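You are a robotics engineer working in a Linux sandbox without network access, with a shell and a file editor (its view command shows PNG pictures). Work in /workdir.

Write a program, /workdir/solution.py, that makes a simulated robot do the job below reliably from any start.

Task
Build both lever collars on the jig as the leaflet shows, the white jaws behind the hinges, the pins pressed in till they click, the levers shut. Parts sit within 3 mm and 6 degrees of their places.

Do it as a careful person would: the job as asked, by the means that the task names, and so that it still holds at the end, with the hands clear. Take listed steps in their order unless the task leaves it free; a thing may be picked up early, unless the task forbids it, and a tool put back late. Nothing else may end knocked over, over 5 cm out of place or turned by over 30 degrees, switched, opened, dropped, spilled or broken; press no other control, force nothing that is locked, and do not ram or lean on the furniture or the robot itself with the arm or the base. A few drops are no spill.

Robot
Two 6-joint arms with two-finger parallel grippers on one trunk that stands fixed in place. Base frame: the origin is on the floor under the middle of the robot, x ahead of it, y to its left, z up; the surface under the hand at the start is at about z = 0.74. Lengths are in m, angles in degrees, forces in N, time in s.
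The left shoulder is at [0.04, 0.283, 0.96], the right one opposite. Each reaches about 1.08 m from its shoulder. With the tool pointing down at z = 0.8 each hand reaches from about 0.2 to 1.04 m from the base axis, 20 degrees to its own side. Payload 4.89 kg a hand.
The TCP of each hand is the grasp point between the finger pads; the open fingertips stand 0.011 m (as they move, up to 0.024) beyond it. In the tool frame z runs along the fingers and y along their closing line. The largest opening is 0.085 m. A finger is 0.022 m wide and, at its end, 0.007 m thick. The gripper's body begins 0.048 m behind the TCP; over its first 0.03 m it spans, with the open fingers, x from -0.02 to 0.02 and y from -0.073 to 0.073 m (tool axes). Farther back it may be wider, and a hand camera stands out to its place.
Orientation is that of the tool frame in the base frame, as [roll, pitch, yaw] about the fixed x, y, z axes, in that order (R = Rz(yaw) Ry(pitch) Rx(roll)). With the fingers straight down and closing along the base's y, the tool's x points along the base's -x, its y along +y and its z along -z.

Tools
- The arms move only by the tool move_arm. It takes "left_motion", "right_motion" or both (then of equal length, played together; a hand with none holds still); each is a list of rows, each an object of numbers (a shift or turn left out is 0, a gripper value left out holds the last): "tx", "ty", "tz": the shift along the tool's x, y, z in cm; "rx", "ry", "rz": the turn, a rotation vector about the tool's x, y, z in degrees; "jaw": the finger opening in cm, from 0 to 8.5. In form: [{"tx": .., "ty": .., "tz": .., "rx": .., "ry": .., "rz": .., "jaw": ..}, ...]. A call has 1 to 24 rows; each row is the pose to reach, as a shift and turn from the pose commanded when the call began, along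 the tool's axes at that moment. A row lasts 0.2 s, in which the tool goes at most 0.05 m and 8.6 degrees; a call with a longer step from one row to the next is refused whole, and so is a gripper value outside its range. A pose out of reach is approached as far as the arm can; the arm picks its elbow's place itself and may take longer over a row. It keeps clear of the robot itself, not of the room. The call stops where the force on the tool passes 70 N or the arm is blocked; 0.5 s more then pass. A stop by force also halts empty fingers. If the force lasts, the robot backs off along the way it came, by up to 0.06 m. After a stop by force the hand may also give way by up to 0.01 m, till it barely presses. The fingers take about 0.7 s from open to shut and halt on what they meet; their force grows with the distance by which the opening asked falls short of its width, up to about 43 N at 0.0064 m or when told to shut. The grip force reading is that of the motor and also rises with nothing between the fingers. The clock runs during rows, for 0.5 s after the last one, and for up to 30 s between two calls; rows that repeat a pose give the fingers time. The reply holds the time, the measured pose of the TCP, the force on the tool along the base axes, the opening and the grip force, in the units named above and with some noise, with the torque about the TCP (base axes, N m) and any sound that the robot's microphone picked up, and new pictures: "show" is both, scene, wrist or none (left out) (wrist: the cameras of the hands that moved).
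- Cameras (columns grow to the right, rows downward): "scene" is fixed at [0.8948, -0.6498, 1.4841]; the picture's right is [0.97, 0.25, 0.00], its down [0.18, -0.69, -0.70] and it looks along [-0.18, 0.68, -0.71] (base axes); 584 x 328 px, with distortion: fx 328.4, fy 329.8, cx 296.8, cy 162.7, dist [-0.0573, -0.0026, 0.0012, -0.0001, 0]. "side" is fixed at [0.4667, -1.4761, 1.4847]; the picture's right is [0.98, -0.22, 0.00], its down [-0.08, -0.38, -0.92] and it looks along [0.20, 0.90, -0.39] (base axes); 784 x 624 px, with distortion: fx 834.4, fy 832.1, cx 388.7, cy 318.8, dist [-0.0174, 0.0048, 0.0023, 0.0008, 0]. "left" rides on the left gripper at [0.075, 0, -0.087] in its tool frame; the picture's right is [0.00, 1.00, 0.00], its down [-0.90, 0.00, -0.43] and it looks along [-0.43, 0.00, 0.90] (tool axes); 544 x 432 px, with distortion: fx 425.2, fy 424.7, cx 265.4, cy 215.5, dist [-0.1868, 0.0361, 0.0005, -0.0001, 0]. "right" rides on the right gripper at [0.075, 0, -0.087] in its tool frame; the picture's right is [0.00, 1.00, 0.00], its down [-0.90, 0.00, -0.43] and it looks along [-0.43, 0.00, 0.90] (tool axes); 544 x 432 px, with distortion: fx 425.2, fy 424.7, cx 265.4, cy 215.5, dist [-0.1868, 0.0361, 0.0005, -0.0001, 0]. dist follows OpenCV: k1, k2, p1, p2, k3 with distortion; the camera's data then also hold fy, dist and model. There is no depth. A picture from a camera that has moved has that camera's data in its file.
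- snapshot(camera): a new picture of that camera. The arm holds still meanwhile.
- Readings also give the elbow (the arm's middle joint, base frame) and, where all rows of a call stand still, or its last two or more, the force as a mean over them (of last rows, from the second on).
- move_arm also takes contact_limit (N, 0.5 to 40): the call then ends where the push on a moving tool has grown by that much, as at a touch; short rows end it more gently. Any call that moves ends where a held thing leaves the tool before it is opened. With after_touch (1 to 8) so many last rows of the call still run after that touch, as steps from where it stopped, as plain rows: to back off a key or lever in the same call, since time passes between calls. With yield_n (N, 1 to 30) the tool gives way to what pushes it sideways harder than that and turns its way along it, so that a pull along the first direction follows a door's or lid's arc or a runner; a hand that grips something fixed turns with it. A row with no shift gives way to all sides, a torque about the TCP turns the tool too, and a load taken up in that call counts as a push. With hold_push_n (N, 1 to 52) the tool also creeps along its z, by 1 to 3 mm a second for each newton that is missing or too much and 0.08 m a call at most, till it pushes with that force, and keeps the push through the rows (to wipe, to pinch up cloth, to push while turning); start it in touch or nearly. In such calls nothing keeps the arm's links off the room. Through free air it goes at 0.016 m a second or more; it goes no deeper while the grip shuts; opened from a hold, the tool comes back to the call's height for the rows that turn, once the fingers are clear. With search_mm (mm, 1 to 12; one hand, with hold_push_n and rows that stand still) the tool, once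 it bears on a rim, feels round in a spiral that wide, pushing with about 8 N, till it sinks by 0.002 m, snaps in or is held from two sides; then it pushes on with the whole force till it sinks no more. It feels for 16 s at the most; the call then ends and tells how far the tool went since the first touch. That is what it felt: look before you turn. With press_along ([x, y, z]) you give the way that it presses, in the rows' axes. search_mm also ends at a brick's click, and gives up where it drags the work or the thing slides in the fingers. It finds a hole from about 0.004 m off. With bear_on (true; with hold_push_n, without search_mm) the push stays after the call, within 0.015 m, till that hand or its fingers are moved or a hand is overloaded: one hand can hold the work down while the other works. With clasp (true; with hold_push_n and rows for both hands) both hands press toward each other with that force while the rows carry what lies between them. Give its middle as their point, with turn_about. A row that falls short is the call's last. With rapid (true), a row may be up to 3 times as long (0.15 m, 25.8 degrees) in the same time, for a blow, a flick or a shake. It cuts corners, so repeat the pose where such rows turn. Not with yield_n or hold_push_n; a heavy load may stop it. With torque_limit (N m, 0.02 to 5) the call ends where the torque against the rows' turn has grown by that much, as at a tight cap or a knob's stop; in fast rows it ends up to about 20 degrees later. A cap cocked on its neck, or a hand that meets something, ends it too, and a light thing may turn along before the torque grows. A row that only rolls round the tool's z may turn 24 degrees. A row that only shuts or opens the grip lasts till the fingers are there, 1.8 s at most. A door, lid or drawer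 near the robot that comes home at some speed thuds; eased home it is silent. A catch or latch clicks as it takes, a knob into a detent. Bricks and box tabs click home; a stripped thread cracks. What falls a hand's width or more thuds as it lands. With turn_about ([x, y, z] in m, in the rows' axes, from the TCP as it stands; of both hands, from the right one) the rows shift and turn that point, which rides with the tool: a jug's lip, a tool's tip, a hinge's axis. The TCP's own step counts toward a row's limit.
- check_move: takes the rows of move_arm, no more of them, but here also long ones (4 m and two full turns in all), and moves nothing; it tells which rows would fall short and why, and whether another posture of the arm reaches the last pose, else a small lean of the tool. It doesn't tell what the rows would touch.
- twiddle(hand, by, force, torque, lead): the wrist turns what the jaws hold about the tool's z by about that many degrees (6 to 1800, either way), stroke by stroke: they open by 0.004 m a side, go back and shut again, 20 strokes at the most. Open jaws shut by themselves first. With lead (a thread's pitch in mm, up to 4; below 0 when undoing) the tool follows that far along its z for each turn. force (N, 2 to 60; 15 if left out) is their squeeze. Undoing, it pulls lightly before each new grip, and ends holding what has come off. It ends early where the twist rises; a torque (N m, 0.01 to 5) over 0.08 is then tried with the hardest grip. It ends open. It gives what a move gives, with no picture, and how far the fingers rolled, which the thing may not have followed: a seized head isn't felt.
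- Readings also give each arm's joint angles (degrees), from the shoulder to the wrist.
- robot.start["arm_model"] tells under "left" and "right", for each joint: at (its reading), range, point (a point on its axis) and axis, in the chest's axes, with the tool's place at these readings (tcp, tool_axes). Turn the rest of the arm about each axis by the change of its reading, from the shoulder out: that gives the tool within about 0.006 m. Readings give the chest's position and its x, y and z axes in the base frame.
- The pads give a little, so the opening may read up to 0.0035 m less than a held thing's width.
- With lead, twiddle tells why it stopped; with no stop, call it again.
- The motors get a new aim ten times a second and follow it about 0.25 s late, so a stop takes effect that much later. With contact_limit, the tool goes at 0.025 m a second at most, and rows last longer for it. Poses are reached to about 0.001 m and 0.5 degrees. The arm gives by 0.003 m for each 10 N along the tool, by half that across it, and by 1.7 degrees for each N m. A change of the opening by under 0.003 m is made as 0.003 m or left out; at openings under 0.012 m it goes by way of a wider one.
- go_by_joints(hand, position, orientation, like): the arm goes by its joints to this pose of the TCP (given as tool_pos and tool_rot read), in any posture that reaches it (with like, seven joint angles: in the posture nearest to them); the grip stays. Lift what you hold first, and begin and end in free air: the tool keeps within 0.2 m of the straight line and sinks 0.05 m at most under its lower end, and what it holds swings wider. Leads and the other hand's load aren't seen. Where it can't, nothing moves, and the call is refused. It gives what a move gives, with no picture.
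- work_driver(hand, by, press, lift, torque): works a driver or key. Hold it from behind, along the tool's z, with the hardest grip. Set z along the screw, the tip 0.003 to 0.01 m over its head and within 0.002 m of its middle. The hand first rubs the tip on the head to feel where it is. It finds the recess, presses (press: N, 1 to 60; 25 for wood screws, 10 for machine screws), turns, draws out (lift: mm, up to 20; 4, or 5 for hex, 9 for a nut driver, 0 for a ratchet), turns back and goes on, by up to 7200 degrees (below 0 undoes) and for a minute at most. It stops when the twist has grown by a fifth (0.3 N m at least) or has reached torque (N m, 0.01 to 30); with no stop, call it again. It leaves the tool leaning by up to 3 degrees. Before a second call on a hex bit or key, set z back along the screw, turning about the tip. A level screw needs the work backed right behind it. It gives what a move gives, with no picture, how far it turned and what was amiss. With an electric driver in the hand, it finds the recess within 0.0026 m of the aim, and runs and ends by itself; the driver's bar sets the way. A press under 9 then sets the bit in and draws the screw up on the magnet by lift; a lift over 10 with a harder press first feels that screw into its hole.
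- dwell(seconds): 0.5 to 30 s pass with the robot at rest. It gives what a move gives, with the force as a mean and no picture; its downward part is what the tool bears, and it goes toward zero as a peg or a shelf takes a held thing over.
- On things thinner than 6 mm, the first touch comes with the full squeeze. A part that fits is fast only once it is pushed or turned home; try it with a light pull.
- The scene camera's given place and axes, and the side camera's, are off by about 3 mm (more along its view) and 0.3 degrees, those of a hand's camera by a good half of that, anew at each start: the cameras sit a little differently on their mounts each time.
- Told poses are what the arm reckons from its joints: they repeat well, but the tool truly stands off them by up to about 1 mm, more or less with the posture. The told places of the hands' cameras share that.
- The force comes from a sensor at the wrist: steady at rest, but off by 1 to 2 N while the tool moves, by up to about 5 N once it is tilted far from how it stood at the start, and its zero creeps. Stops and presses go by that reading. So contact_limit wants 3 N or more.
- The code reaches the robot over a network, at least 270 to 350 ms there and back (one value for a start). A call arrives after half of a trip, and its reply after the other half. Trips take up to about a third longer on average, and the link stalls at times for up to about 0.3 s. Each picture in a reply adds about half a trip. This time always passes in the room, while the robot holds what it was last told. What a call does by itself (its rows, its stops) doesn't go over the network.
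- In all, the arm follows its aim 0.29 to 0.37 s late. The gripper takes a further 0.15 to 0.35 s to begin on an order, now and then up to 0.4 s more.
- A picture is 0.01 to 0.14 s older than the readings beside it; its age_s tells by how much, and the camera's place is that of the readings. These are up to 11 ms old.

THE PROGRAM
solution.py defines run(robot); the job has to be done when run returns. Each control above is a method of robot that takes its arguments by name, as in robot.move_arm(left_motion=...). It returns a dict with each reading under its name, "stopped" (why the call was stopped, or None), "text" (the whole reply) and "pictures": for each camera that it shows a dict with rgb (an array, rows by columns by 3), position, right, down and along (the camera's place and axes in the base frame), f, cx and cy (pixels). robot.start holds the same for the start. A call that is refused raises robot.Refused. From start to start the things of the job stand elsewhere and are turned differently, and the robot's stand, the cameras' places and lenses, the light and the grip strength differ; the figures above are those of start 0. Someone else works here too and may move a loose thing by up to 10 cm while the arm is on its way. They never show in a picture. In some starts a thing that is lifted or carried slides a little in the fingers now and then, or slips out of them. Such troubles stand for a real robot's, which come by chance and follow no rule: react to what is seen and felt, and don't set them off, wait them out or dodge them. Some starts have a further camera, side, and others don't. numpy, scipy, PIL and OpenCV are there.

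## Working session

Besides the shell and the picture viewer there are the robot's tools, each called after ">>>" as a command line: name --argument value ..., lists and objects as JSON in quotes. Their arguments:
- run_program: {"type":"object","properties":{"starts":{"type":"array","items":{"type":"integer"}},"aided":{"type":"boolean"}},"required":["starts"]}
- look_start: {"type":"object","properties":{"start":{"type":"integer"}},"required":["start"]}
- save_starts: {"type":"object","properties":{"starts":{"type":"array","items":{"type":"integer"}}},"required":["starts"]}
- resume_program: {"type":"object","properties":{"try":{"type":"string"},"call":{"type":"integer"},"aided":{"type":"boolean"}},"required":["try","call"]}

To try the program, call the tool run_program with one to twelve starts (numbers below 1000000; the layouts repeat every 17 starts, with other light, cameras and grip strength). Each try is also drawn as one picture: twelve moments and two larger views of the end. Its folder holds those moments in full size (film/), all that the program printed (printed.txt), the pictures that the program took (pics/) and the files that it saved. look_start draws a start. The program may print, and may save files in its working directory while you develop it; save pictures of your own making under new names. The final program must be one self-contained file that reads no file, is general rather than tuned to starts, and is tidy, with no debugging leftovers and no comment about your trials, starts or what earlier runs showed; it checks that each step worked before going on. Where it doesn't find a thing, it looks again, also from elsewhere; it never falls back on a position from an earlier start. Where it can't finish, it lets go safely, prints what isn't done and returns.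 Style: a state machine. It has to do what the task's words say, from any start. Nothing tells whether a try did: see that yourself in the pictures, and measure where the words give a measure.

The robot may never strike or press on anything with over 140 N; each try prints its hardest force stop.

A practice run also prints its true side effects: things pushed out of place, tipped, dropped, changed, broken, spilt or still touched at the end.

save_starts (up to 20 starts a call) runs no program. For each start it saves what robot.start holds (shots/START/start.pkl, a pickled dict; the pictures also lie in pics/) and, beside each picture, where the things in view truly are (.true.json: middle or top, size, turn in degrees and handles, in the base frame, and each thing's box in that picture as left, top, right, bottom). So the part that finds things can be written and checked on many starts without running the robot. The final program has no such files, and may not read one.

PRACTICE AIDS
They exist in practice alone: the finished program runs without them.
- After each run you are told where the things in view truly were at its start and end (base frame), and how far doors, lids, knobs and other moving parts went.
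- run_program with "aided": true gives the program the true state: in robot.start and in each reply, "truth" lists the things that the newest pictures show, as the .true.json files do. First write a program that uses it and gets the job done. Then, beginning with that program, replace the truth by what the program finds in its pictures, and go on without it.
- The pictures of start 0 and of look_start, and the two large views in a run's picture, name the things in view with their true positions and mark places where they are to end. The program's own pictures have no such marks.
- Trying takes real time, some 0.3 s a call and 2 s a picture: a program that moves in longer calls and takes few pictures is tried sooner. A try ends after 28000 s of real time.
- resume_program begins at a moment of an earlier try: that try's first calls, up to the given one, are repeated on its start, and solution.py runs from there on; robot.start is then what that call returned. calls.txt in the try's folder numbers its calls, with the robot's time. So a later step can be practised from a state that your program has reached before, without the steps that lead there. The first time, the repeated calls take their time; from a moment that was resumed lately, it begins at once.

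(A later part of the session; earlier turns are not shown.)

View /workdir/v/a.png

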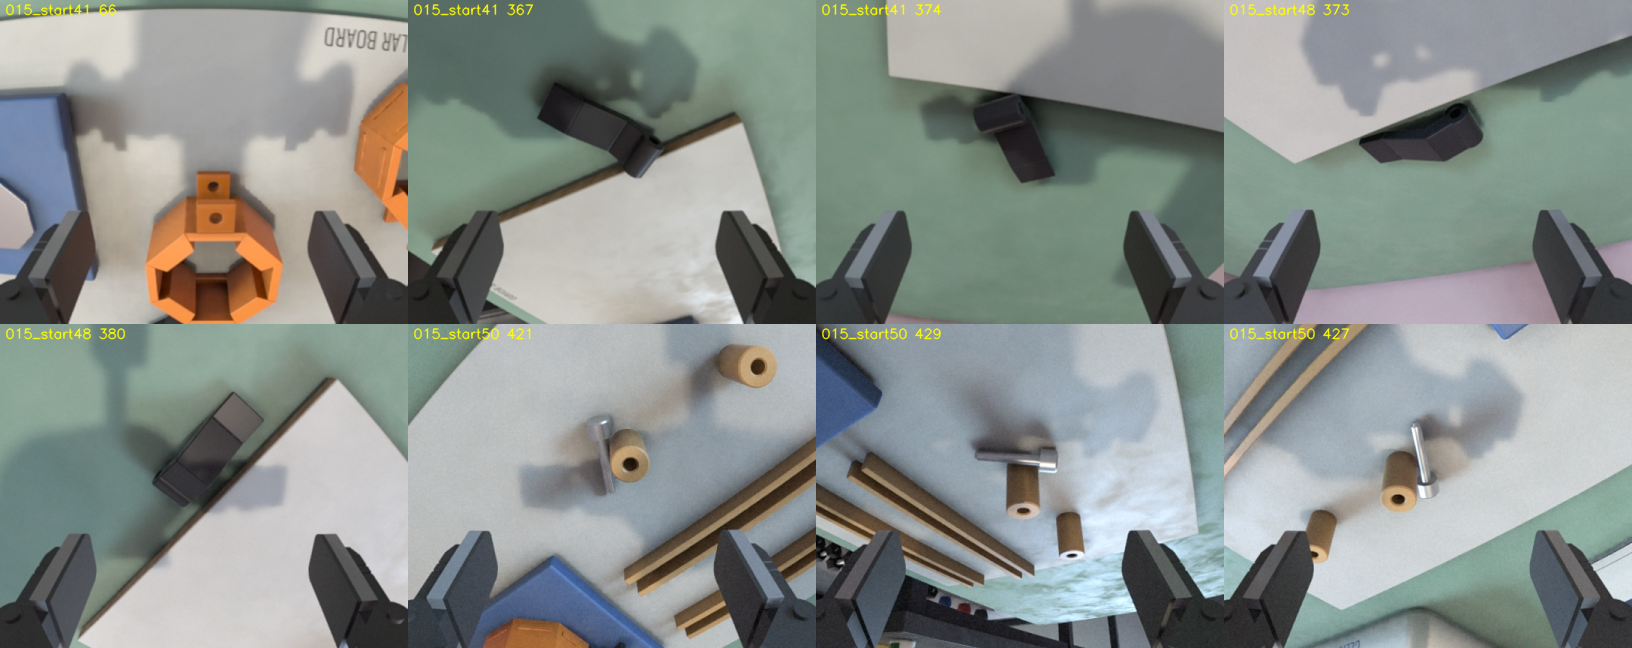

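```bash
cd /workdir; wc -l src/*.py; cat src/a_geometry.py src/b_parts.py
```

```text
  204 src/a_geometry.py
  248 src/b_parts.py
  230 src/c_vision.py
  140 src/d_arm.py
   82 src/e_world.py
  240 src/f_find.py
  130 src/g_plan.py
  680 src/h_job.py
 1954 total
import itertools

import cv2
import numpy as np
from scipy import ndimage
from scipy.spatial.transform import Rotation

# ----------------------------------------------------------------------------
# Geometry.  Lengths are in mm, angles in degrees, poses are 4 x 4 matrices.
# ----------------------------------------------------------------------------

X, Y, Z = np.eye(3)


def unit(v):
    v = np.asarray(v, float)
    return v / np.maximum(np.linalg.norm(v, axis=-1, keepdims=True), 1e-12)


def cross(a, b):
    return np.array([a[1] * b[2] - a[2] * b[1], a[2] * b[0] - a[0] * b[2], a[0] * b[1] - a[1] * b[0]])


def pose(at=(0, 0, 0), axes=None):
    T = np.eye(4)
    T[:3, 3] = at
    if axes is not None:
        T[:3, :3] = axes
    return T


def shift(x=0.0, y=0.0, z=0.0):
    return pose((x, y, z))


def turn(axis, angle):
    return pose(axes=Rotation.from_rotvec(unit(axis) * angle, degrees=True).as_matrix())


def inv(T):
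    return pose(-T[:3, :3].T @ T[:3, 3], T[:3, :3].T)


def apply(T, points):
    return np.asarray(points, float) @ T[:3, :3].T + T[:3, 3]


def nudge(v):
    """The pose that shifts by v[:3] and turns by the rotation vector v[3:]."""
    return pose(v[:3], Rotation.from_rotvec(v[3:], degrees=True).as_matrix())


def difference(A, B):
    """The v for which A @ nudge(v) is B."""
    D = inv(A) @ B
    return np.r_[D[:3, 3], Rotation.from_matrix(D[:3, :3]).as_rotvec(degrees=True)]


def apart(A, B):
    """Distance and angle between two poses."""
    v = difference(A, B)
    return np.linalg.norm(v[:3]), np.linalg.norm(v[3:])


def angle_between(a, b):
    return np.degrees(np.arccos(np.clip(unit(a) @ unit(b), -1, 1)))


def heading(v):
    return np.degrees(np.arctan2(v[1], v[0]))


def wrap(angle):
    return (angle + 180.0) % 360.0 - 180.0


def circle(radius, n=20, phase=0.0):
    a = np.radians(phase + np.arange(n) * 360.0 / n)
    return radius * np.c_[np.cos(a), np.sin(a)]


def octagon(apothem):
    return circle(apothem / np.cos(np.pi / 8), 8, -22.5)


def rectangle(x0, x1, y0, y1):
    return np.array([(x0, y0), (x1, y0), (x1, y1), (x0, y1)], float)


class Solid:
    """A convex prism or frustum between two heights, made of one stuff."""

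    def __init__(self, stuff, foot, z0, z1, top=None, smooth=False, place=None):
        foot = np.asarray(foot, float)
        top = foot if top is None else np.asarray(top, float)
        n = len(foot)
        i, j = np.arange(n), (np.arange(n) + 1) % n
        corners = np.r_[np.c_[foot, np.full(n, z0)], np.c_[top, np.full(n, z1)]]
        if place is not None:
            corners = apply(place, corners)
        sides = np.cross(corners[j] - corners[i], corners[n + i] - corners[i])
        cap = np.cross(corners[1] - corners[0], corners[2] - corners[1])
        normals = unit(np.r_[sides, [cap, cap]])
        on_face = corners[np.r_[i, 0, n]]
        normals *= np.sign(np.sum(normals * (on_face - corners.mean(0)), 1))[:, None]
        self.stuff, self.corners, self.normals = stuff, corners, normals
        self.offsets = np.sum(normals * on_face, 1)
        self.edges = np.r_[np.c_[i, j], np.c_[n + i, n + j], np.c_[j, n + j]]
        self.edge_faces = np.r_[np.c_[i, np.full(n, n)], np.c_[i, np.full(n, n + 1)], np.c_[i, j]]
        self.edge_smooth = np.r_[np.zeros(2 * n, bool), np.full(n, smooth)]


def cylinder(stuff, radius, z0, z1, top_radius=None, at=(0, 0), n=20):
    wider = 2 / (1 + np.cos(np.pi / n))
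    top = None if top_radius is None else circle(top_radius * wider, n) + at
    return Solid(stuff, circle(radius * wider, n) + at, z0, z1, top, smooth=True)


def bore(radius, at, z, side=1):
    """The rim of a hole in a face that looks up (side 1) or down (side -1)."""
    rim = np.c_[circle(radius * 1.006, 20) + at, np.full(20, z)]
    return rim, side * Z


class Shape:
    """A union of convex solids, with lines drawn on it, that can cast rays and list its edges."""

    def __init__(self, solids, lines=()):
        self.solids = solids
        width = max(len(s.normals) for s in solids)
        self.normals = np.array([np.resize(s.normals, (width, 3)) for s in solids])
        self.offsets = np.array([np.resize(s.offsets, width) for s in solids])
        self.stuffs = np.array([s.stuff for s in solids])
        self.corners = np.concatenate([s.corners for s in solids])
        self.middles = np.array([s.corners.mean(0) for s in solids])
        self.radii = np.array([np.linalg.norm(s.corners - s.corners.mean(0), axis=1).max() for s in solids])
        ends = [s.corners[s.edges] for s in solids]
        faces = [s.normals[s.edge_faces] for s in solids]
        smooth = [s.edge_smooth for s in solids]
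        solid_edges = sum(map(len, ends))
        for loop, normal in lines:
            ends.append(np.stack([loop, np.roll(loop, -1, 0)], 1))
            faces.append(np.tile(normal, (len(loop), 2, 1)))
            smooth.append(np.zeros(len(loop), bool))
        self.ends, self.faces, self.smooth = map(np.concatenate, (ends, faces, smooth))
        self.drawn = np.arange(len(self.ends)) >= solid_edges

    def cast(self, origin, rays):
        """For each unit ray: the distance to the first hit, the stuff there (0: none) and its normal."""
        depth, stuff, normal = np.full(len(rays), np.inf), np.zeros(len(rays), int), np.zeros((len(rays), 3))
        to_middle = self.middles - origin
        near = np.sum(to_middle ** 2, 1) - (rays @ to_middle.T) ** 2 < self.radii ** 2
        for k in np.flatnonzero(near.any(0)):
            rows = np.flatnonzero(near[:, k])
            slope = rays[rows] @ self.normals[k].T
            t = (self.offsets[k] - self.normals[k] @ origin) / np.where(np.abs(slope) < 1e-9, 1e-9, slope)
            entering = np.where(slope <= -1e-9, t, -np.inf)
            face = entering.argmax(1)
            enter, leave = entering.max(1), np.where(slope > -1e-9, t, np.inf).min(1)
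            hit = (enter < leave) & (enter > 0) & (enter < depth[rows])
            depth[rows[hit]], stuff[rows[hit]] = enter[hit], self.stuffs[k]
            normal[rows[hit]] = self.normals[k][face[hit]]
        return depth, stuff, normal

    def gap(self, points):
        """How far each point lies outside the shape at least (below 0: inside)."""
        return np.min([(points @ s.normals.T - s.offsets).max(1) for s in self.solids], 0)

    def skin(self, spacing):
        """Points on all edges and faces, about that far apart."""
        points = []
        for s in self.solids:
            n = len(s.corners) // 2
            for t in np.linspace(0, 1, int(np.linalg.norm(s.corners[n] - s.corners[0]) / spacing) + 2):
                loop = s.corners[:n] * (1 - t) + s.corners[n:] * t
                for a, b in zip(loop, np.roll(loop, -1, 0)):
                    points.append(np.linspace(a, b, int(np.linalg.norm(b - a) / spacing) + 1, endpoint=False))
        return np.concatenate(points)


class Thing:
    """A shape at a pose."""

    def __init__(self, shape, at):
        self.shape, self.at = shape, at

    def cast(self, origin, rays):
        depth, stuff, normal = self.shape.cast(apply(inv(self.at), origin), rays @ self.at[:3, :3])
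        return depth, stuff, normal @ self.at[:3, :3].T

    def gap(self, points):
        return self.shape.gap(apply(inv(self.at), points))


def cast(things, origin, rays):
    """The first hits of rays among several things: distance, stuff, normal, index of the thing."""
    depth, stuff = np.full(len(rays), np.inf), np.zeros(len(rays), int)
    normal, which = np.zeros((len(rays), 3)), np.full(len(rays), -1)
    for k, thing in enumerate(things):
        d, s, n = thing.cast(origin, rays)
        nearer = d < depth
        depth[nearer], stuff[nearer], normal[nearer], which[nearer] = d[nearer], s[nearer], n[nearer], k
    return depth, stuff, normal, which


# ----------------------------------------------------------------------------
# The shapes of the things of the job and of the gripper.
# ----------------------------------------------------------------------------

ORANGE, BLUE, WOOD, BLACK, WHITE, STEEL, PALE, FINGER = range(1, 9)
FEATURELESS = (STEEL, FINGER)

TABLE, BOARD_THICKNESS, JIG_THICKNESS, RIB_HEIGHT = 740.0, 12.0, 14.0, 5.0
RING_HEIGHT, LEDGE_HEIGHT, PAD_HEIGHT, LEVER_HEIGHT = 36.0, 5.0, 31.0, 25.0
PIN_LENGTH, HEAD_HEIGHT, HOLDER_HEIGHT = 44.0, 8.5, 29.5
HINGE = shift(46.5)                                      # in the ring's frame
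SLOTS = [turn(Z, a) @ shift(28.6, 0, LEDGE_HEIGHT) for a in (0, 180, 90, -90)]
BOSSES = [shift(8, y) @ turn(Z, 180) for y in (65, -50)]  # in the jig's frame
JIG_ON_BOARD = shift(-38, 0, JIG_THICKNESS)
GROUND_GAP = 0.7                                         # under the fingertips, in a low grip
RACKS, HOLDERS = (-86, -26), ((50, -200), (50, -270))    # in the board's frame
RACK_PLACES = [shift(x, -170 - 50 * k) for x in RACKS for k in range(4)]


def ring_shape(outer=37.5, thin=32.4, thick=25.8, foot=0.0, top=35.8, ledge=4.8, lug=9.5, end=54.5):
    def wall(a, b):
        return np.array([(a, -a), (b, -b), (b, b), (a, a)]) * (1, np.tan(np.pi / 8))
    solids = [Solid(ORANGE, wall(thick if k % 2 else thin, outer), foot, top, place=turn(Z, 45 * k)) for k in range(8)]
    solids += [Solid(ORANGE, wall(thick, thin), foot, ledge, place=turn(Z, 90 * k)) for k in range(4)]
    solids += [Solid(ORANGE, rectangle(outer, end, -lug, lug), z0, z1) for z0, z1 in ((foot, 4.7), (31.1, top))]
    return Shape(solids, [bore(3.3, HINGE[:2, 3], z) for z in (4.7, top)])


def lever_shape(foot=0.5, top=24.4, radius=7.4):
    outer = [(5.1, 5), (2, 20.9), (-21.9, 41.8), (-33, 56.6)]
    inner = [(-2.7, 5), (-5.4, 17.9), (-26.7, 37.7), (-36.9, 53.9)]
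    arm = [Solid(BLACK, [outer[k], outer[k + 1], inner[k + 1], inner[k]], foot, top) for k in range(3)]
    return Shape([cylinder(BLACK, radius, foot, top)] + arm, [bore(3.3, (0, 0), top), bore(3.3, (0, 0), foot, -1)])


def pad_shape(stuff, half=3.4, back=12.4, front=9.3, foot=0.5, top=30.5):
    return Shape([Solid(stuff, [(-half, -front), (half, -back), (half, back), (-half, front)], foot, top)])


def pin_shape(radius=2.55, head=5.9, point=1.4, taper=2.0, neck=PIN_LENGTH - HEAD_HEIGHT, top=PIN_LENGTH):
    return Shape([cylinder(STEEL, point, 0, taper, radius), cylinder(STEEL, radius, taper, neck),
                  cylinder(STEEL, head, neck, top)])


def jig_shape(boss=24.6, top=RIB_HEIGHT - 0.5, face=-0.9, x=62.5, y=120.0):
    rib = [(52.2, 16.6), (52.2, 23.4), (27.1, 45.8), (18.7, 37.3), (38.9, 16.6)]
    return Shape([Solid(BLUE, rectangle(-x, x, -y, y), -JIG_THICKNESS, face)]
                 + [Solid(STEEL, foot, face, top, place=place) for place in BOSSES for foot in (octagon(boss), rib)])


def board_shape(gap=4.7, rail=9.4, height=12.0, near=-145.0, far=-345.0):
    rails = [Solid(WOOD, rectangle(x + s * gap, x + s * rail, far, near), 0, height) for x in RACKS for s in (-1, 1)]
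    holders = [cylinder(WOOD, 9, 0, HOLDER_HEIGHT, at=at) for at in HOLDERS]
    return Shape([Solid(PALE, rectangle(-140, 140, -360, 360), -BOARD_THICKNESS, 0)] + rails + holders,
                 [bore(3.3, at, HOLDER_HEIGHT) for at in HOLDERS])


def fingertip(opening):
    """How far the fingertips stand beyond the TCP."""
    return np.sqrt(57.5 ** 2 - (opening / 2 - 5.5) ** 2) - 33


def finger_shape(opening):
    """The two finger pads as the camera sees them, in the tool's frame."""
    h, t = opening / 2, fingertip(opening) - 0.8
    corner = circle(4.9, 12)[:4] + (6.1, t - 4.9)
    profile = np.r_[[(11, t - 36)], corner, corner[::-1] * (-1, 1), [(-11, t - 36)]]
    return Shape([Solid(FINGER, profile, s * (h + 0.2), s * (h + 6.8), place=turn(X, 90)) for s in (1, -1)])


def gripper_boxes(opening):
    """Boxes (low and high corner) that hold the gripper, in the tool's frame.  The first two are the pads."""
    h, t = opening / 2, fingertip(opening)
    finger = [((-11, h, t - 38), (11, h + 7, t)),
              ((-9, h + 7, t - 38), (9, h + 13.5, t - 6)),
              ((-20, h, t - 60), (20, h + 31, t - 38)),
              ((-20, min(h, 8), t - 72), (20, min(h + 46, 73), min(t - 54, -44 if h > 8 else 0)))]
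    return np.array(mirrored(finger) + [((-20, -73, -110), (20, 73, -46)), ((-38, -44, -170), (38, 44, -60)),
                                        ((38, -23, -125), (106, 23, -76))], float)


def mirrored(boxes):
    """The boxes of one finger, each followed by that of the other."""
    return [np.sort(np.array(box) * (1, side, 1), 0) for box in boxes for side in (1, -1)]


def box_shape(stuff, boxes):
    return Shape([Solid(stuff, rectangle(a[0], b[0], a[1], b[1]), a[2], b[2]) for a, b in boxes])


def spread_over(low, high, counts):
    """A grid of points in a box."""
    return np.array(list(itertools.product(*map(np.linspace, low, high, counts))))


def box_skin(boxes, spacing, edges_only=False):
    """Points on the faces, or only the edges, of boxes."""
    points = []
    for low, high in boxes:
        grid = spread_over(low, high, np.ceil((high - low) / spacing).astype(int) + 1)
        points.append(grid[(np.isclose(grid, low) | np.isclose(grid, high)).sum(1) > edges_only])
    return np.concatenate(points)


class Gripper:
    """Points on the gripper for all openings from `narrow` to `wide`: dense on the fingers, sparse on the rest."""

    def __init__(self, narrow, wide):
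        both = np.stack([gripper_boxes(narrow), gripper_boxes(wide)])
        swept = np.stack([both[:, :, 0].min(0), both[:, :, 1].max(0)], 1)
        self.fingers, self.body = box_skin(swept[:4], 4.0, edges_only=True), box_skin(swept[4:], 15.0)


def carried(poses, points):
    """The points at each of many poses."""
    poses = np.asarray(poses, np.float32)
    return np.asarray(points, np.float32) @ poses[..., :3, :3].swapaxes(-1, -2) + poses[..., None, :3, 3]


class Grip:
    """One way to take a part between the fingers.

    `contacts` are the points on which the pads may bear, `closing` is the line along which they close.
    The fingers come from `toward`, tilted about that line, reach `depths` beyond the contacts' middle and
    stand `slides` beside it.  An `exact` grip is good enough to fit the part with; in it the camera should
    have a free view of the part's origin.
    """

    def __init__(self, shape, contacts, closing, tilts, depths, slides=(0,), toward=-Z, slack=10.0, exact=False):
        self.contacts, self.closing, self.exact, self.skin = contacts, unit(closing), exact, shape.skin(4.0)
        along = contacts @ self.closing
        self.width = np.ptp(along)
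        self.opening = min(self.width + slack, 85.0)
        self.gripper = Gripper(self.width, self.opening)
        self.middle = contacts.mean(0) + self.closing * (along.min() + self.width / 2 - along.mean())
        self.far_side = along > self.middle @ self.closing
        tools = []
        for tilt, side, depth, slide in itertools.product(tilts, (1, -1), depths, slides):
            ahead, across = turn(self.closing, tilt)[:3, :3] @ toward, side * self.closing
            tools.append(pose(self.middle, np.c_[cross(across, ahead), across, ahead])
                         @ shift(slide, 0, depth - fingertip(self.width)))
        self.nominal = np.array(tools)

    def lifted(self, at, rise):
        """The grasps from above on a part at this pose that must be raised to clear the ground, raised so."""
        up = at[2, :3] - self.closing * (self.closing @ at[2, :3])
        tools = self.nominal[(self.nominal[:, :3, 2] @ at[2, :3] < -0.3) & (up @ up > 0.8)]
        lift = rise(carried(at @ tools, self.gripper.fingers)) + GROUND_GAP
        tools[:, :3, 3] += lift[:, None] * up / max(up @ up, 0.8)
        return tools[lift > 0]

    def rated(self, tools):
        """Those of the tool poses (in the part's frame) that hold the part and don't run into it, and a cost for each."""
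        back = np.linalg.inv(tools)
        x, _, z = np.moveaxis(carried(back, self.contacts), -1, 0)
        within = np.minimum(11 - np.abs(x), fingertip(self.width) - z)
        sides = [within[:, side] for side in (self.far_side, ~self.far_side)]
        hold = np.minimum(*[np.clip(side / 3, 0, 1).mean(1) for side in sides])
        good = np.flatnonzero(np.minimum(*[side.max(1) for side in sides]) > 1.7)
        points = carried(back[good], self.skin)
        for low, high in gripper_boxes(self.width + 2.4):
            free = ~((points > low) & (points < high)).all(-1).any(-1)
            good, points = good[free], points[free]
        blind = self.exact & (back[:, 0, 3] < -25) & (self.width < 30)
        costs = 4 * (1 - hold) + 0.03 * np.abs(x.mean(1)) + 0.02 * z.mean(1) + 6 * blind
        return tools[good], costs[good]


class Kind:
    """A sort of part.

    `downs` are its directions that point down where it rests on a level top, the likely ones first;
    `alike` are the turns that map it onto itself, `rivals` those that nearly do.
    """

    def __init__(self, name, shape, downs=(-Z,), grips=(), alike=(), rivals=(), likely=None):
        self.name, self.shape, self.stuff, self.grips = name, shape, shape.stuffs[0], grips
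        self.alike, self.rivals, self.likely = [np.eye(4), *alike], rivals, likely or len(downs)
        self.downs, self.skin = unit(downs), shape.skin(4.0)
        self.middle = (shape.corners.min(0) + shape.corners.max(0)) / 2
        self.radius = np.linalg.norm(shape.corners - self.middle, axis=1).max()
        self.rests = [self.laid(np.eye(4), down) for down in self.downs]
        self.rests = [shift(*-apply(rest, self.middle)[:2]) @ rest for rest in self.rests]

    def laid(self, at, down, level=0.0):
        """The pose nearest to `at` in which the part rests on that level with `down` downward."""
        now = unit(at[:3, :3] @ down)
        axis = cross(now, -Z) if abs(now[2]) < 1 - 1e-9 else X
        middle = apply(at, self.middle)
        at = pose(middle) @ turn(axis, angle_between(now, -Z)) @ pose(-middle) @ at
        return shift(z=level - apply(at, self.shape.corners)[:, 2].min()) @ at


def flat(angle):
    """The level direction at that heading."""
    return turn(Z, angle)[:3, 0]


def ring_kind():
    shape = ring_shape()
    faces = spread_over((-37.5, -6, 18), (37.5, 6, 30), (2, 3, 4))
    tilts = [*range(-40, 41, 10), *range(-135, -49, 15), *range(60, 136, 15)]
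    grips = [Grip(shape, apply(turn(Z, a), faces), flat(a), tilts, (12, 8), exact=True) for a in (45, 90, 135)]
    return Kind("ring", shape, [-Z] + [flat(a) for a in range(90, 271, 45)], grips,
                rivals=[turn(Z, a) for a in range(45, 360, 45)], likely=1)


def lever_kind():
    shape = lever_shape()
    tail, arm = shift(-24.3, 39.7) @ turn(Z, 124.5), shift(-1.7, 19.4) @ turn(Z, 138)
    around = range(-180, 180, 15)
    grips = [Grip(shape, apply(tail, spread_over((3, -3, 12), (17, 3, 23), (4, 2, 4))), tail[:3, 1],
                  range(-40, 41, 10), (9, 6, 3), (0, -3, 3), slack=7, exact=True),
             Grip(shape, apply(arm, spread_over((8, -3.5, 10), (22, 3.5, 22), (4, 2, 4))), arm[:3, 1],
                  range(-30, 31, 15), (9, 5)),
             Grip(shape, apply(arm, spread_over((2, -2, 0), (16, 2, 25), (4, 3, 2))), Z,
                  around, (6,), (0, -6, 6), toward=arm[:3, 1])]
    for angle in (118, 130, 134):
        ends = [-7.5 * flat(angle)[:2], (-33, 56.6), (-36.9, 53.9)]
        grips.append(Grip(shape, np.array([(*end, z) for end in ends for z in np.linspace(5, 20, 11)]), flat(angle),
                          around, (8,), (0, -5, 5), slack=12))
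    return Kind("lever", shape, [-Z, flat(-152), flat(44.5), Z], grips, likely=3)


def pad_kind(name, stuff):
    shape = pad_shape(stuff)
    centre = shift(z=PAD_HEIGHT / 2)
    grips = [Grip(shape, spread_over((-3.3, -7, 19), (3.3, 7, 29), (2, 3, 5)), X,
                  range(-40, 41, 10), (8.5, 6, 3.5), slack=9, exact=True),
             Grip(shape, spread_over((-3, -12.3, 9), (3, 12.3, 22), (3, 2, 6)), Y,
                  range(-165, 166, 15), (6, 0), (0, -4, 4, -8, 8)),
             Grip(shape, spread_over((-3, -7, 0), (3, 7, PAD_HEIGHT), (3, 3, 2)), Z, (0, 180), (5,), toward=X)]
    return Kind(name, shape, [-Z, X, -X], grips, alike=[centre @ turn(X, 180) @ inv(centre)], rivals=[turn(Z, 180)])


def pin_kind():
    shape = pin_shape()
    grips = [Grip(shape, spread_over((0, -6, 36), (0, 6, 43.5), (1, 2, 6)), -Y,
                  (0, 10, 20, 30, 38, 46, 54, 62, 84), (9,), (0, -3, 3, -6, 6, -9, 9), slack=8, exact=True),
             Grip(shape, spread_over((0, -2.8, 3), (0, 2.8, 33), (1, 2, 11)), -Y,
                  (70, 84, 98, 112), (6,), range(-20, 21, 4), slack=8)]
    return Kind("pin", shape, [(0.995, 0, -0.1), Z], grips, alike=[turn(Z, a) for a in range(15, 360, 15)], likely=1)


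JIG, BOARD = Kind("jig", jig_shape()), Kind("board", board_shape())
RING, LEVER, PIN = ring_kind(), lever_kind(), pin_kind()
PAD, JAW = pad_kind("pad", BLACK), pad_kind("jaw", WHITE)
```

```bash
cd /workdir; cat src/d_arm.py src/e_world.py
```

```text
# ----------------------------------------------------------------------------
# The arms.
# ----------------------------------------------------------------------------

DOWN = np.diag([-1.0, 1.0, -1.0, 1.0])
CAMERA = shift(75, 0, -87) @ turn(Y, -25.5) @ turn(Z, 90)    # a hand camera in its tool's frame


def upright(at, yaw=0.0):
    """The tool pose with the fingers straight down; at yaw 0 the camera is on the robot's side."""
    return pose(at) @ turn(Z, yaw) @ DOWN


def lean_and_yaw(T):
    """A tool's orientation as a lean (rotation vector) that follows a yaw of the upright tool."""
    lean = unit(np.cross(-Z, T[:3, 2])) * angle_between(-Z, T[:3, 2])
    return lean, heading((nudge(np.r_[0, 0, 0, -lean]) @ T @ DOWN)[:3, 0])


class Trouble(Exception):
    """A step did not go as planned."""


class Link:
    """The line to the robot; keeps the latest readings."""

    def __init__(self, robot):
        self.robot, self.readings = robot, dict(robot.start)

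    def call(self, control, **arguments):
        reply = getattr(self.robot, control)(**arguments)
        self.readings.update(reply)
        return reply


class Posture:
    """How an arm stands with its tool at a pose, or at each of many."""

    def __init__(self, hand, T):
        along = T[..., :3, 2]
        wrist = T[..., :3, 3] - 242 * along
        x, y, _ = np.moveaxis(wrist - hand.shoulder, -1, 0)
        azimuth = np.arctan2(y, x) - np.arcsin(hand.offset / np.maximum(np.hypot(x, y), 200))
        across = np.stack([-np.sin(azimuth), np.cos(azimuth), 0 * azimuth], -1)
        link = unit(np.cross(along, across))
        knuckle = wrist - 100 * link
        self.joints = np.stack([wrist, knuckle, knuckle - hand.offset * across], -2)
        self.roll = np.degrees(np.arctan2(-np.sum(T[..., :3, 1] * link, -1), -np.sum(T[..., :3, 0] * link, -1)))
        stretch = np.linalg.norm(self.joints[..., 2, :] - hand.shoulder, axis=-1)
        bend = np.degrees(np.arccos(np.minimum(np.abs(np.sum(along * across, -1)), 1)))
        beyond = np.maximum(-hand.side * wrist[..., 1], -hand.side * T[..., 1, 3])
        possible = (330 < stretch) & (stretch < 809) & (np.abs(self.roll) < 168) & (bend > 14) & (beyond < 300)
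        effort = (np.maximum(stretch - 775, 0) / 15 + np.maximum(np.abs(self.roll) - 140, 0) / 20
                  + np.maximum(35 - bend, 0) / 15 + np.maximum(beyond - 120, 0) / 50)
        self.strain = np.where(possible, effort, np.inf)    # 0 in an easy posture, infinite beyond the arm's limits


class Hand:
    """One arm with its gripper and camera."""

    def __init__(self, link, name):
        self.link, self.name, self.side = link, name, 1 if name == "left" else -1
        model = link.readings["arm_model"][name]
        points = 1000 * (np.array(model["point"]) + link.readings["chest position"])
        self.shoulder, self.offset = points[0], (points[-1] - points[0]) @ model["axis"][1]
        self.mount, self.parked = np.zeros(6), False
        self.aim, self.variance = self.tool, 1.0

    def _reading(self, key):
        return np.array(self.link.readings[f"{self.name}_{key}"], float)

    @property
    def tool(self):
        return pose(1000 * self._reading("tool_pos"),
                    Rotation.from_euler("xyz", self._reading("tool_rot"), degrees=True).as_matrix())

    at = tool    # what a held part rides on

    @property
    def force(self):
        return self._reading("ft_force")

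    @property
    def opening(self):
        return 1000 * float(self._reading("grip_width"))

    def between(self, A, B, step=40.0, swing=7.5):
        """The poses on the way from A to B; the wrist never passes the end of its range."""
        (lean_a, yaw_a), (lean_b, yaw_b) = lean_and_yaw(A), lean_and_yaw(B)
        spin = wrap(yaw_b - yaw_a)
        spin += 360 * np.round((Posture(self, B).roll - Posture(self, A).roll - spin) / 360)
        n = int(max(1, np.ceil(np.linalg.norm(B[:3, 3] - A[:3, 3]) / step),
                    np.ceil((abs(spin) + np.linalg.norm(lean_b - lean_a)) / swing)))
        return [nudge(np.r_[A[:3, 3] * (1 - t) + B[:3, 3] * t, lean_a * (1 - t) + lean_b * t])
                @ turn(Z, yaw_a + spin * t) @ DOWN for t in np.arange(1, n + 1) / n]

    def play(self, poses, jaw=None, **options):
        """One call through these poses.  Keeps track of the pose that the arm has been told to hold."""
        rows = [dict(zip(("tx", "ty", "tz", "rx", "ry", "rz"), map(float, difference(self.aim, T) / (10, 10, 10, 1, 1, 1))))
                for T in poses]
        if jaw is not None:
            rows = [dict(row, jaw=float(np.clip(jaw, 0, 85)) / 10) for row in rows]
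        reply = self.link.call("move_arm", **{self.name + "_motion": rows}, **options)
        way, off = max(apart(self.aim, T)[0] for T in poses), difference(poses[-1], self.tool)
        if reply["stopped"] or np.abs(off).max() > 1.5:
            self.aim, self.variance = self.tool, 0.3
        elif way > 2:
            self.variance += (0.002 * way) ** 2 + 0.003
            gain = self.variance / (self.variance + 0.07)
            self.aim, self.variance = poses[-1] @ nudge(off * np.repeat((gain, 0.4), 3)), self.variance * (1 - gain)
        else:
            self.aim = poses[-1]
        return reply

    def move(self, *goals, jaw=None, step=40.0, swing=7.5, **options):
        """Goes through the goals.  Tells why it was stopped, if it was."""
        path = []
        for start, goal in zip((self.aim,) + goals, goals):
            path += self.between(start, goal, step, swing)
        for leg in np.array_split(path, np.ceil(len(path) / 22)):
            stopped = self.play(leg, jaw, **options)["stopped"]
            if stopped:
                return stopped
        return None

    def grip(self, width):
        self.play([self.aim], width)
        return self.opening

    def view(self, picture):
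        """A picture of this hand's camera, placed by the tool's reading."""
        view = View(picture)
        view.tool = pose(self.tool[:3, 3], (view.at @ inv(CAMERA))[:3, :3])
        view.opening, view.at = self.opening, view.tool @ CAMERA @ nudge(self.mount)
        view.hiding = [Thing(box_shape(FINGER, gripper_boxes(view.opening)[:8]), view.tool)]
        return view

    def look(self, jaw=None):
        return self.view(self.play([self.aim], jaw, show="wrist")["pictures"][self.name])


# ----------------------------------------------------------------------------
# What is known of the work place.
# ----------------------------------------------------------------------------

class Part(Thing):
    """A thing of the job.  One that is fitted or held rides on its `base`."""

    def __init__(self, kind, at, known=True):
        self.kind, self.base, self.known, self.glimpsed = kind, None, known, False
        super().__init__(kind.shape, at)

    @property
    def at(self):
        return self.local if self.base is None else self.base.at @ self.local

    @at.setter
    def at(self, at):
        self.local = at if self.base is None else inv(self.base.at) @ at

    @property
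    def middle(self):
        return apply(self.at, self.kind.middle)

    def ride(self, base):
        at, self.base = self.at, base
        self.at = at

    def lose(self, glimpsed=True):
        """Its place is to be found anew.  One that was `glimpsed` is likely to be close to its last pose."""
        self.known, self.glimpsed = False, glimpsed


class World:
    """The board, the jig and the parts."""

    def __init__(self, jig):
        self.jig, self.board, self.parts = Part(JIG, jig), Part(BOARD, jig @ inv(JIG_ON_BOARD)), []

    @property
    def table(self):
        return self.board.at[2, 3] - BOARD_THICKNESS

    def things(self, *but):
        return [p for p in [self.board, self.jig] + self.parts if p.known and p not in but]

    def level(self, points):
        """The height of the table, the board or the jig under each point."""
        heights = np.full(len(points), self.table)
        for plate in (self.board, self.jig):
            within = np.abs(apply(inv(plate.at), points)[:, :2]) < plate.shape.solids[0].corners.max(0)[:2]
            heights[within.all(1) & plate.known] = plate.at[2, 3]
        return heights

    def in_work_area(self, point, margin=0.0):
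        x, y, _ = apply(inv(self.board.at), point)
        return -172 - margin < x < 175 + margin and abs(y) < 520 + margin


class Relief:
    """The heights of all that stands about, on a grid of 1 mm."""

    def __init__(self, world, *but):
        centre = world.board.at[:2, 3]
        self.corner, self._grown = centre - (500, 750), {}
        self.heights = np.full((900, 1500), world.table, np.float32)
        self.heights[665:] = world.table + 60 + 0.6 * np.arange(235)[:, None]    # the leaflet's stand and the tray
        self.heights[:, 1420:] = world.table + 900                              # the wall
        solids = [apply(thing.at, solid.corners) for thing in world.things(*but) for solid in thing.shape.solids]
        for corners in sorted(solids, key=lambda c: c[:, 2].max()):
            hull = cv2.convexHull(np.round((corners[:, 1::-1] - self.corner[::-1]) * 16).astype(np.int32))
            cv2.fillConvexPoly(self.heights, hull, float(corners[:, 2].max()), shift=4)

    def rise(self, points, margin=0):
        """How far the points must be raised to pass over all that is within the margin of them."""
        if margin not in self._grown:
            form = cv2.MORPH_ELLIPSE if margin < 12 else cv2.MORPH_RECT
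            self._grown[margin] = cv2.dilate(self.heights, cv2.getStructuringElement(form, (2 * margin + 1,) * 2))
        i, j = (np.clip(points[..., k] - (self.corner[k] - 0.5), 0, n - 1).astype(np.int32)
                for k, n in enumerate(self.heights.shape))
        return (self._grown[margin][i, j] - points[..., 2]).max(-1)
```

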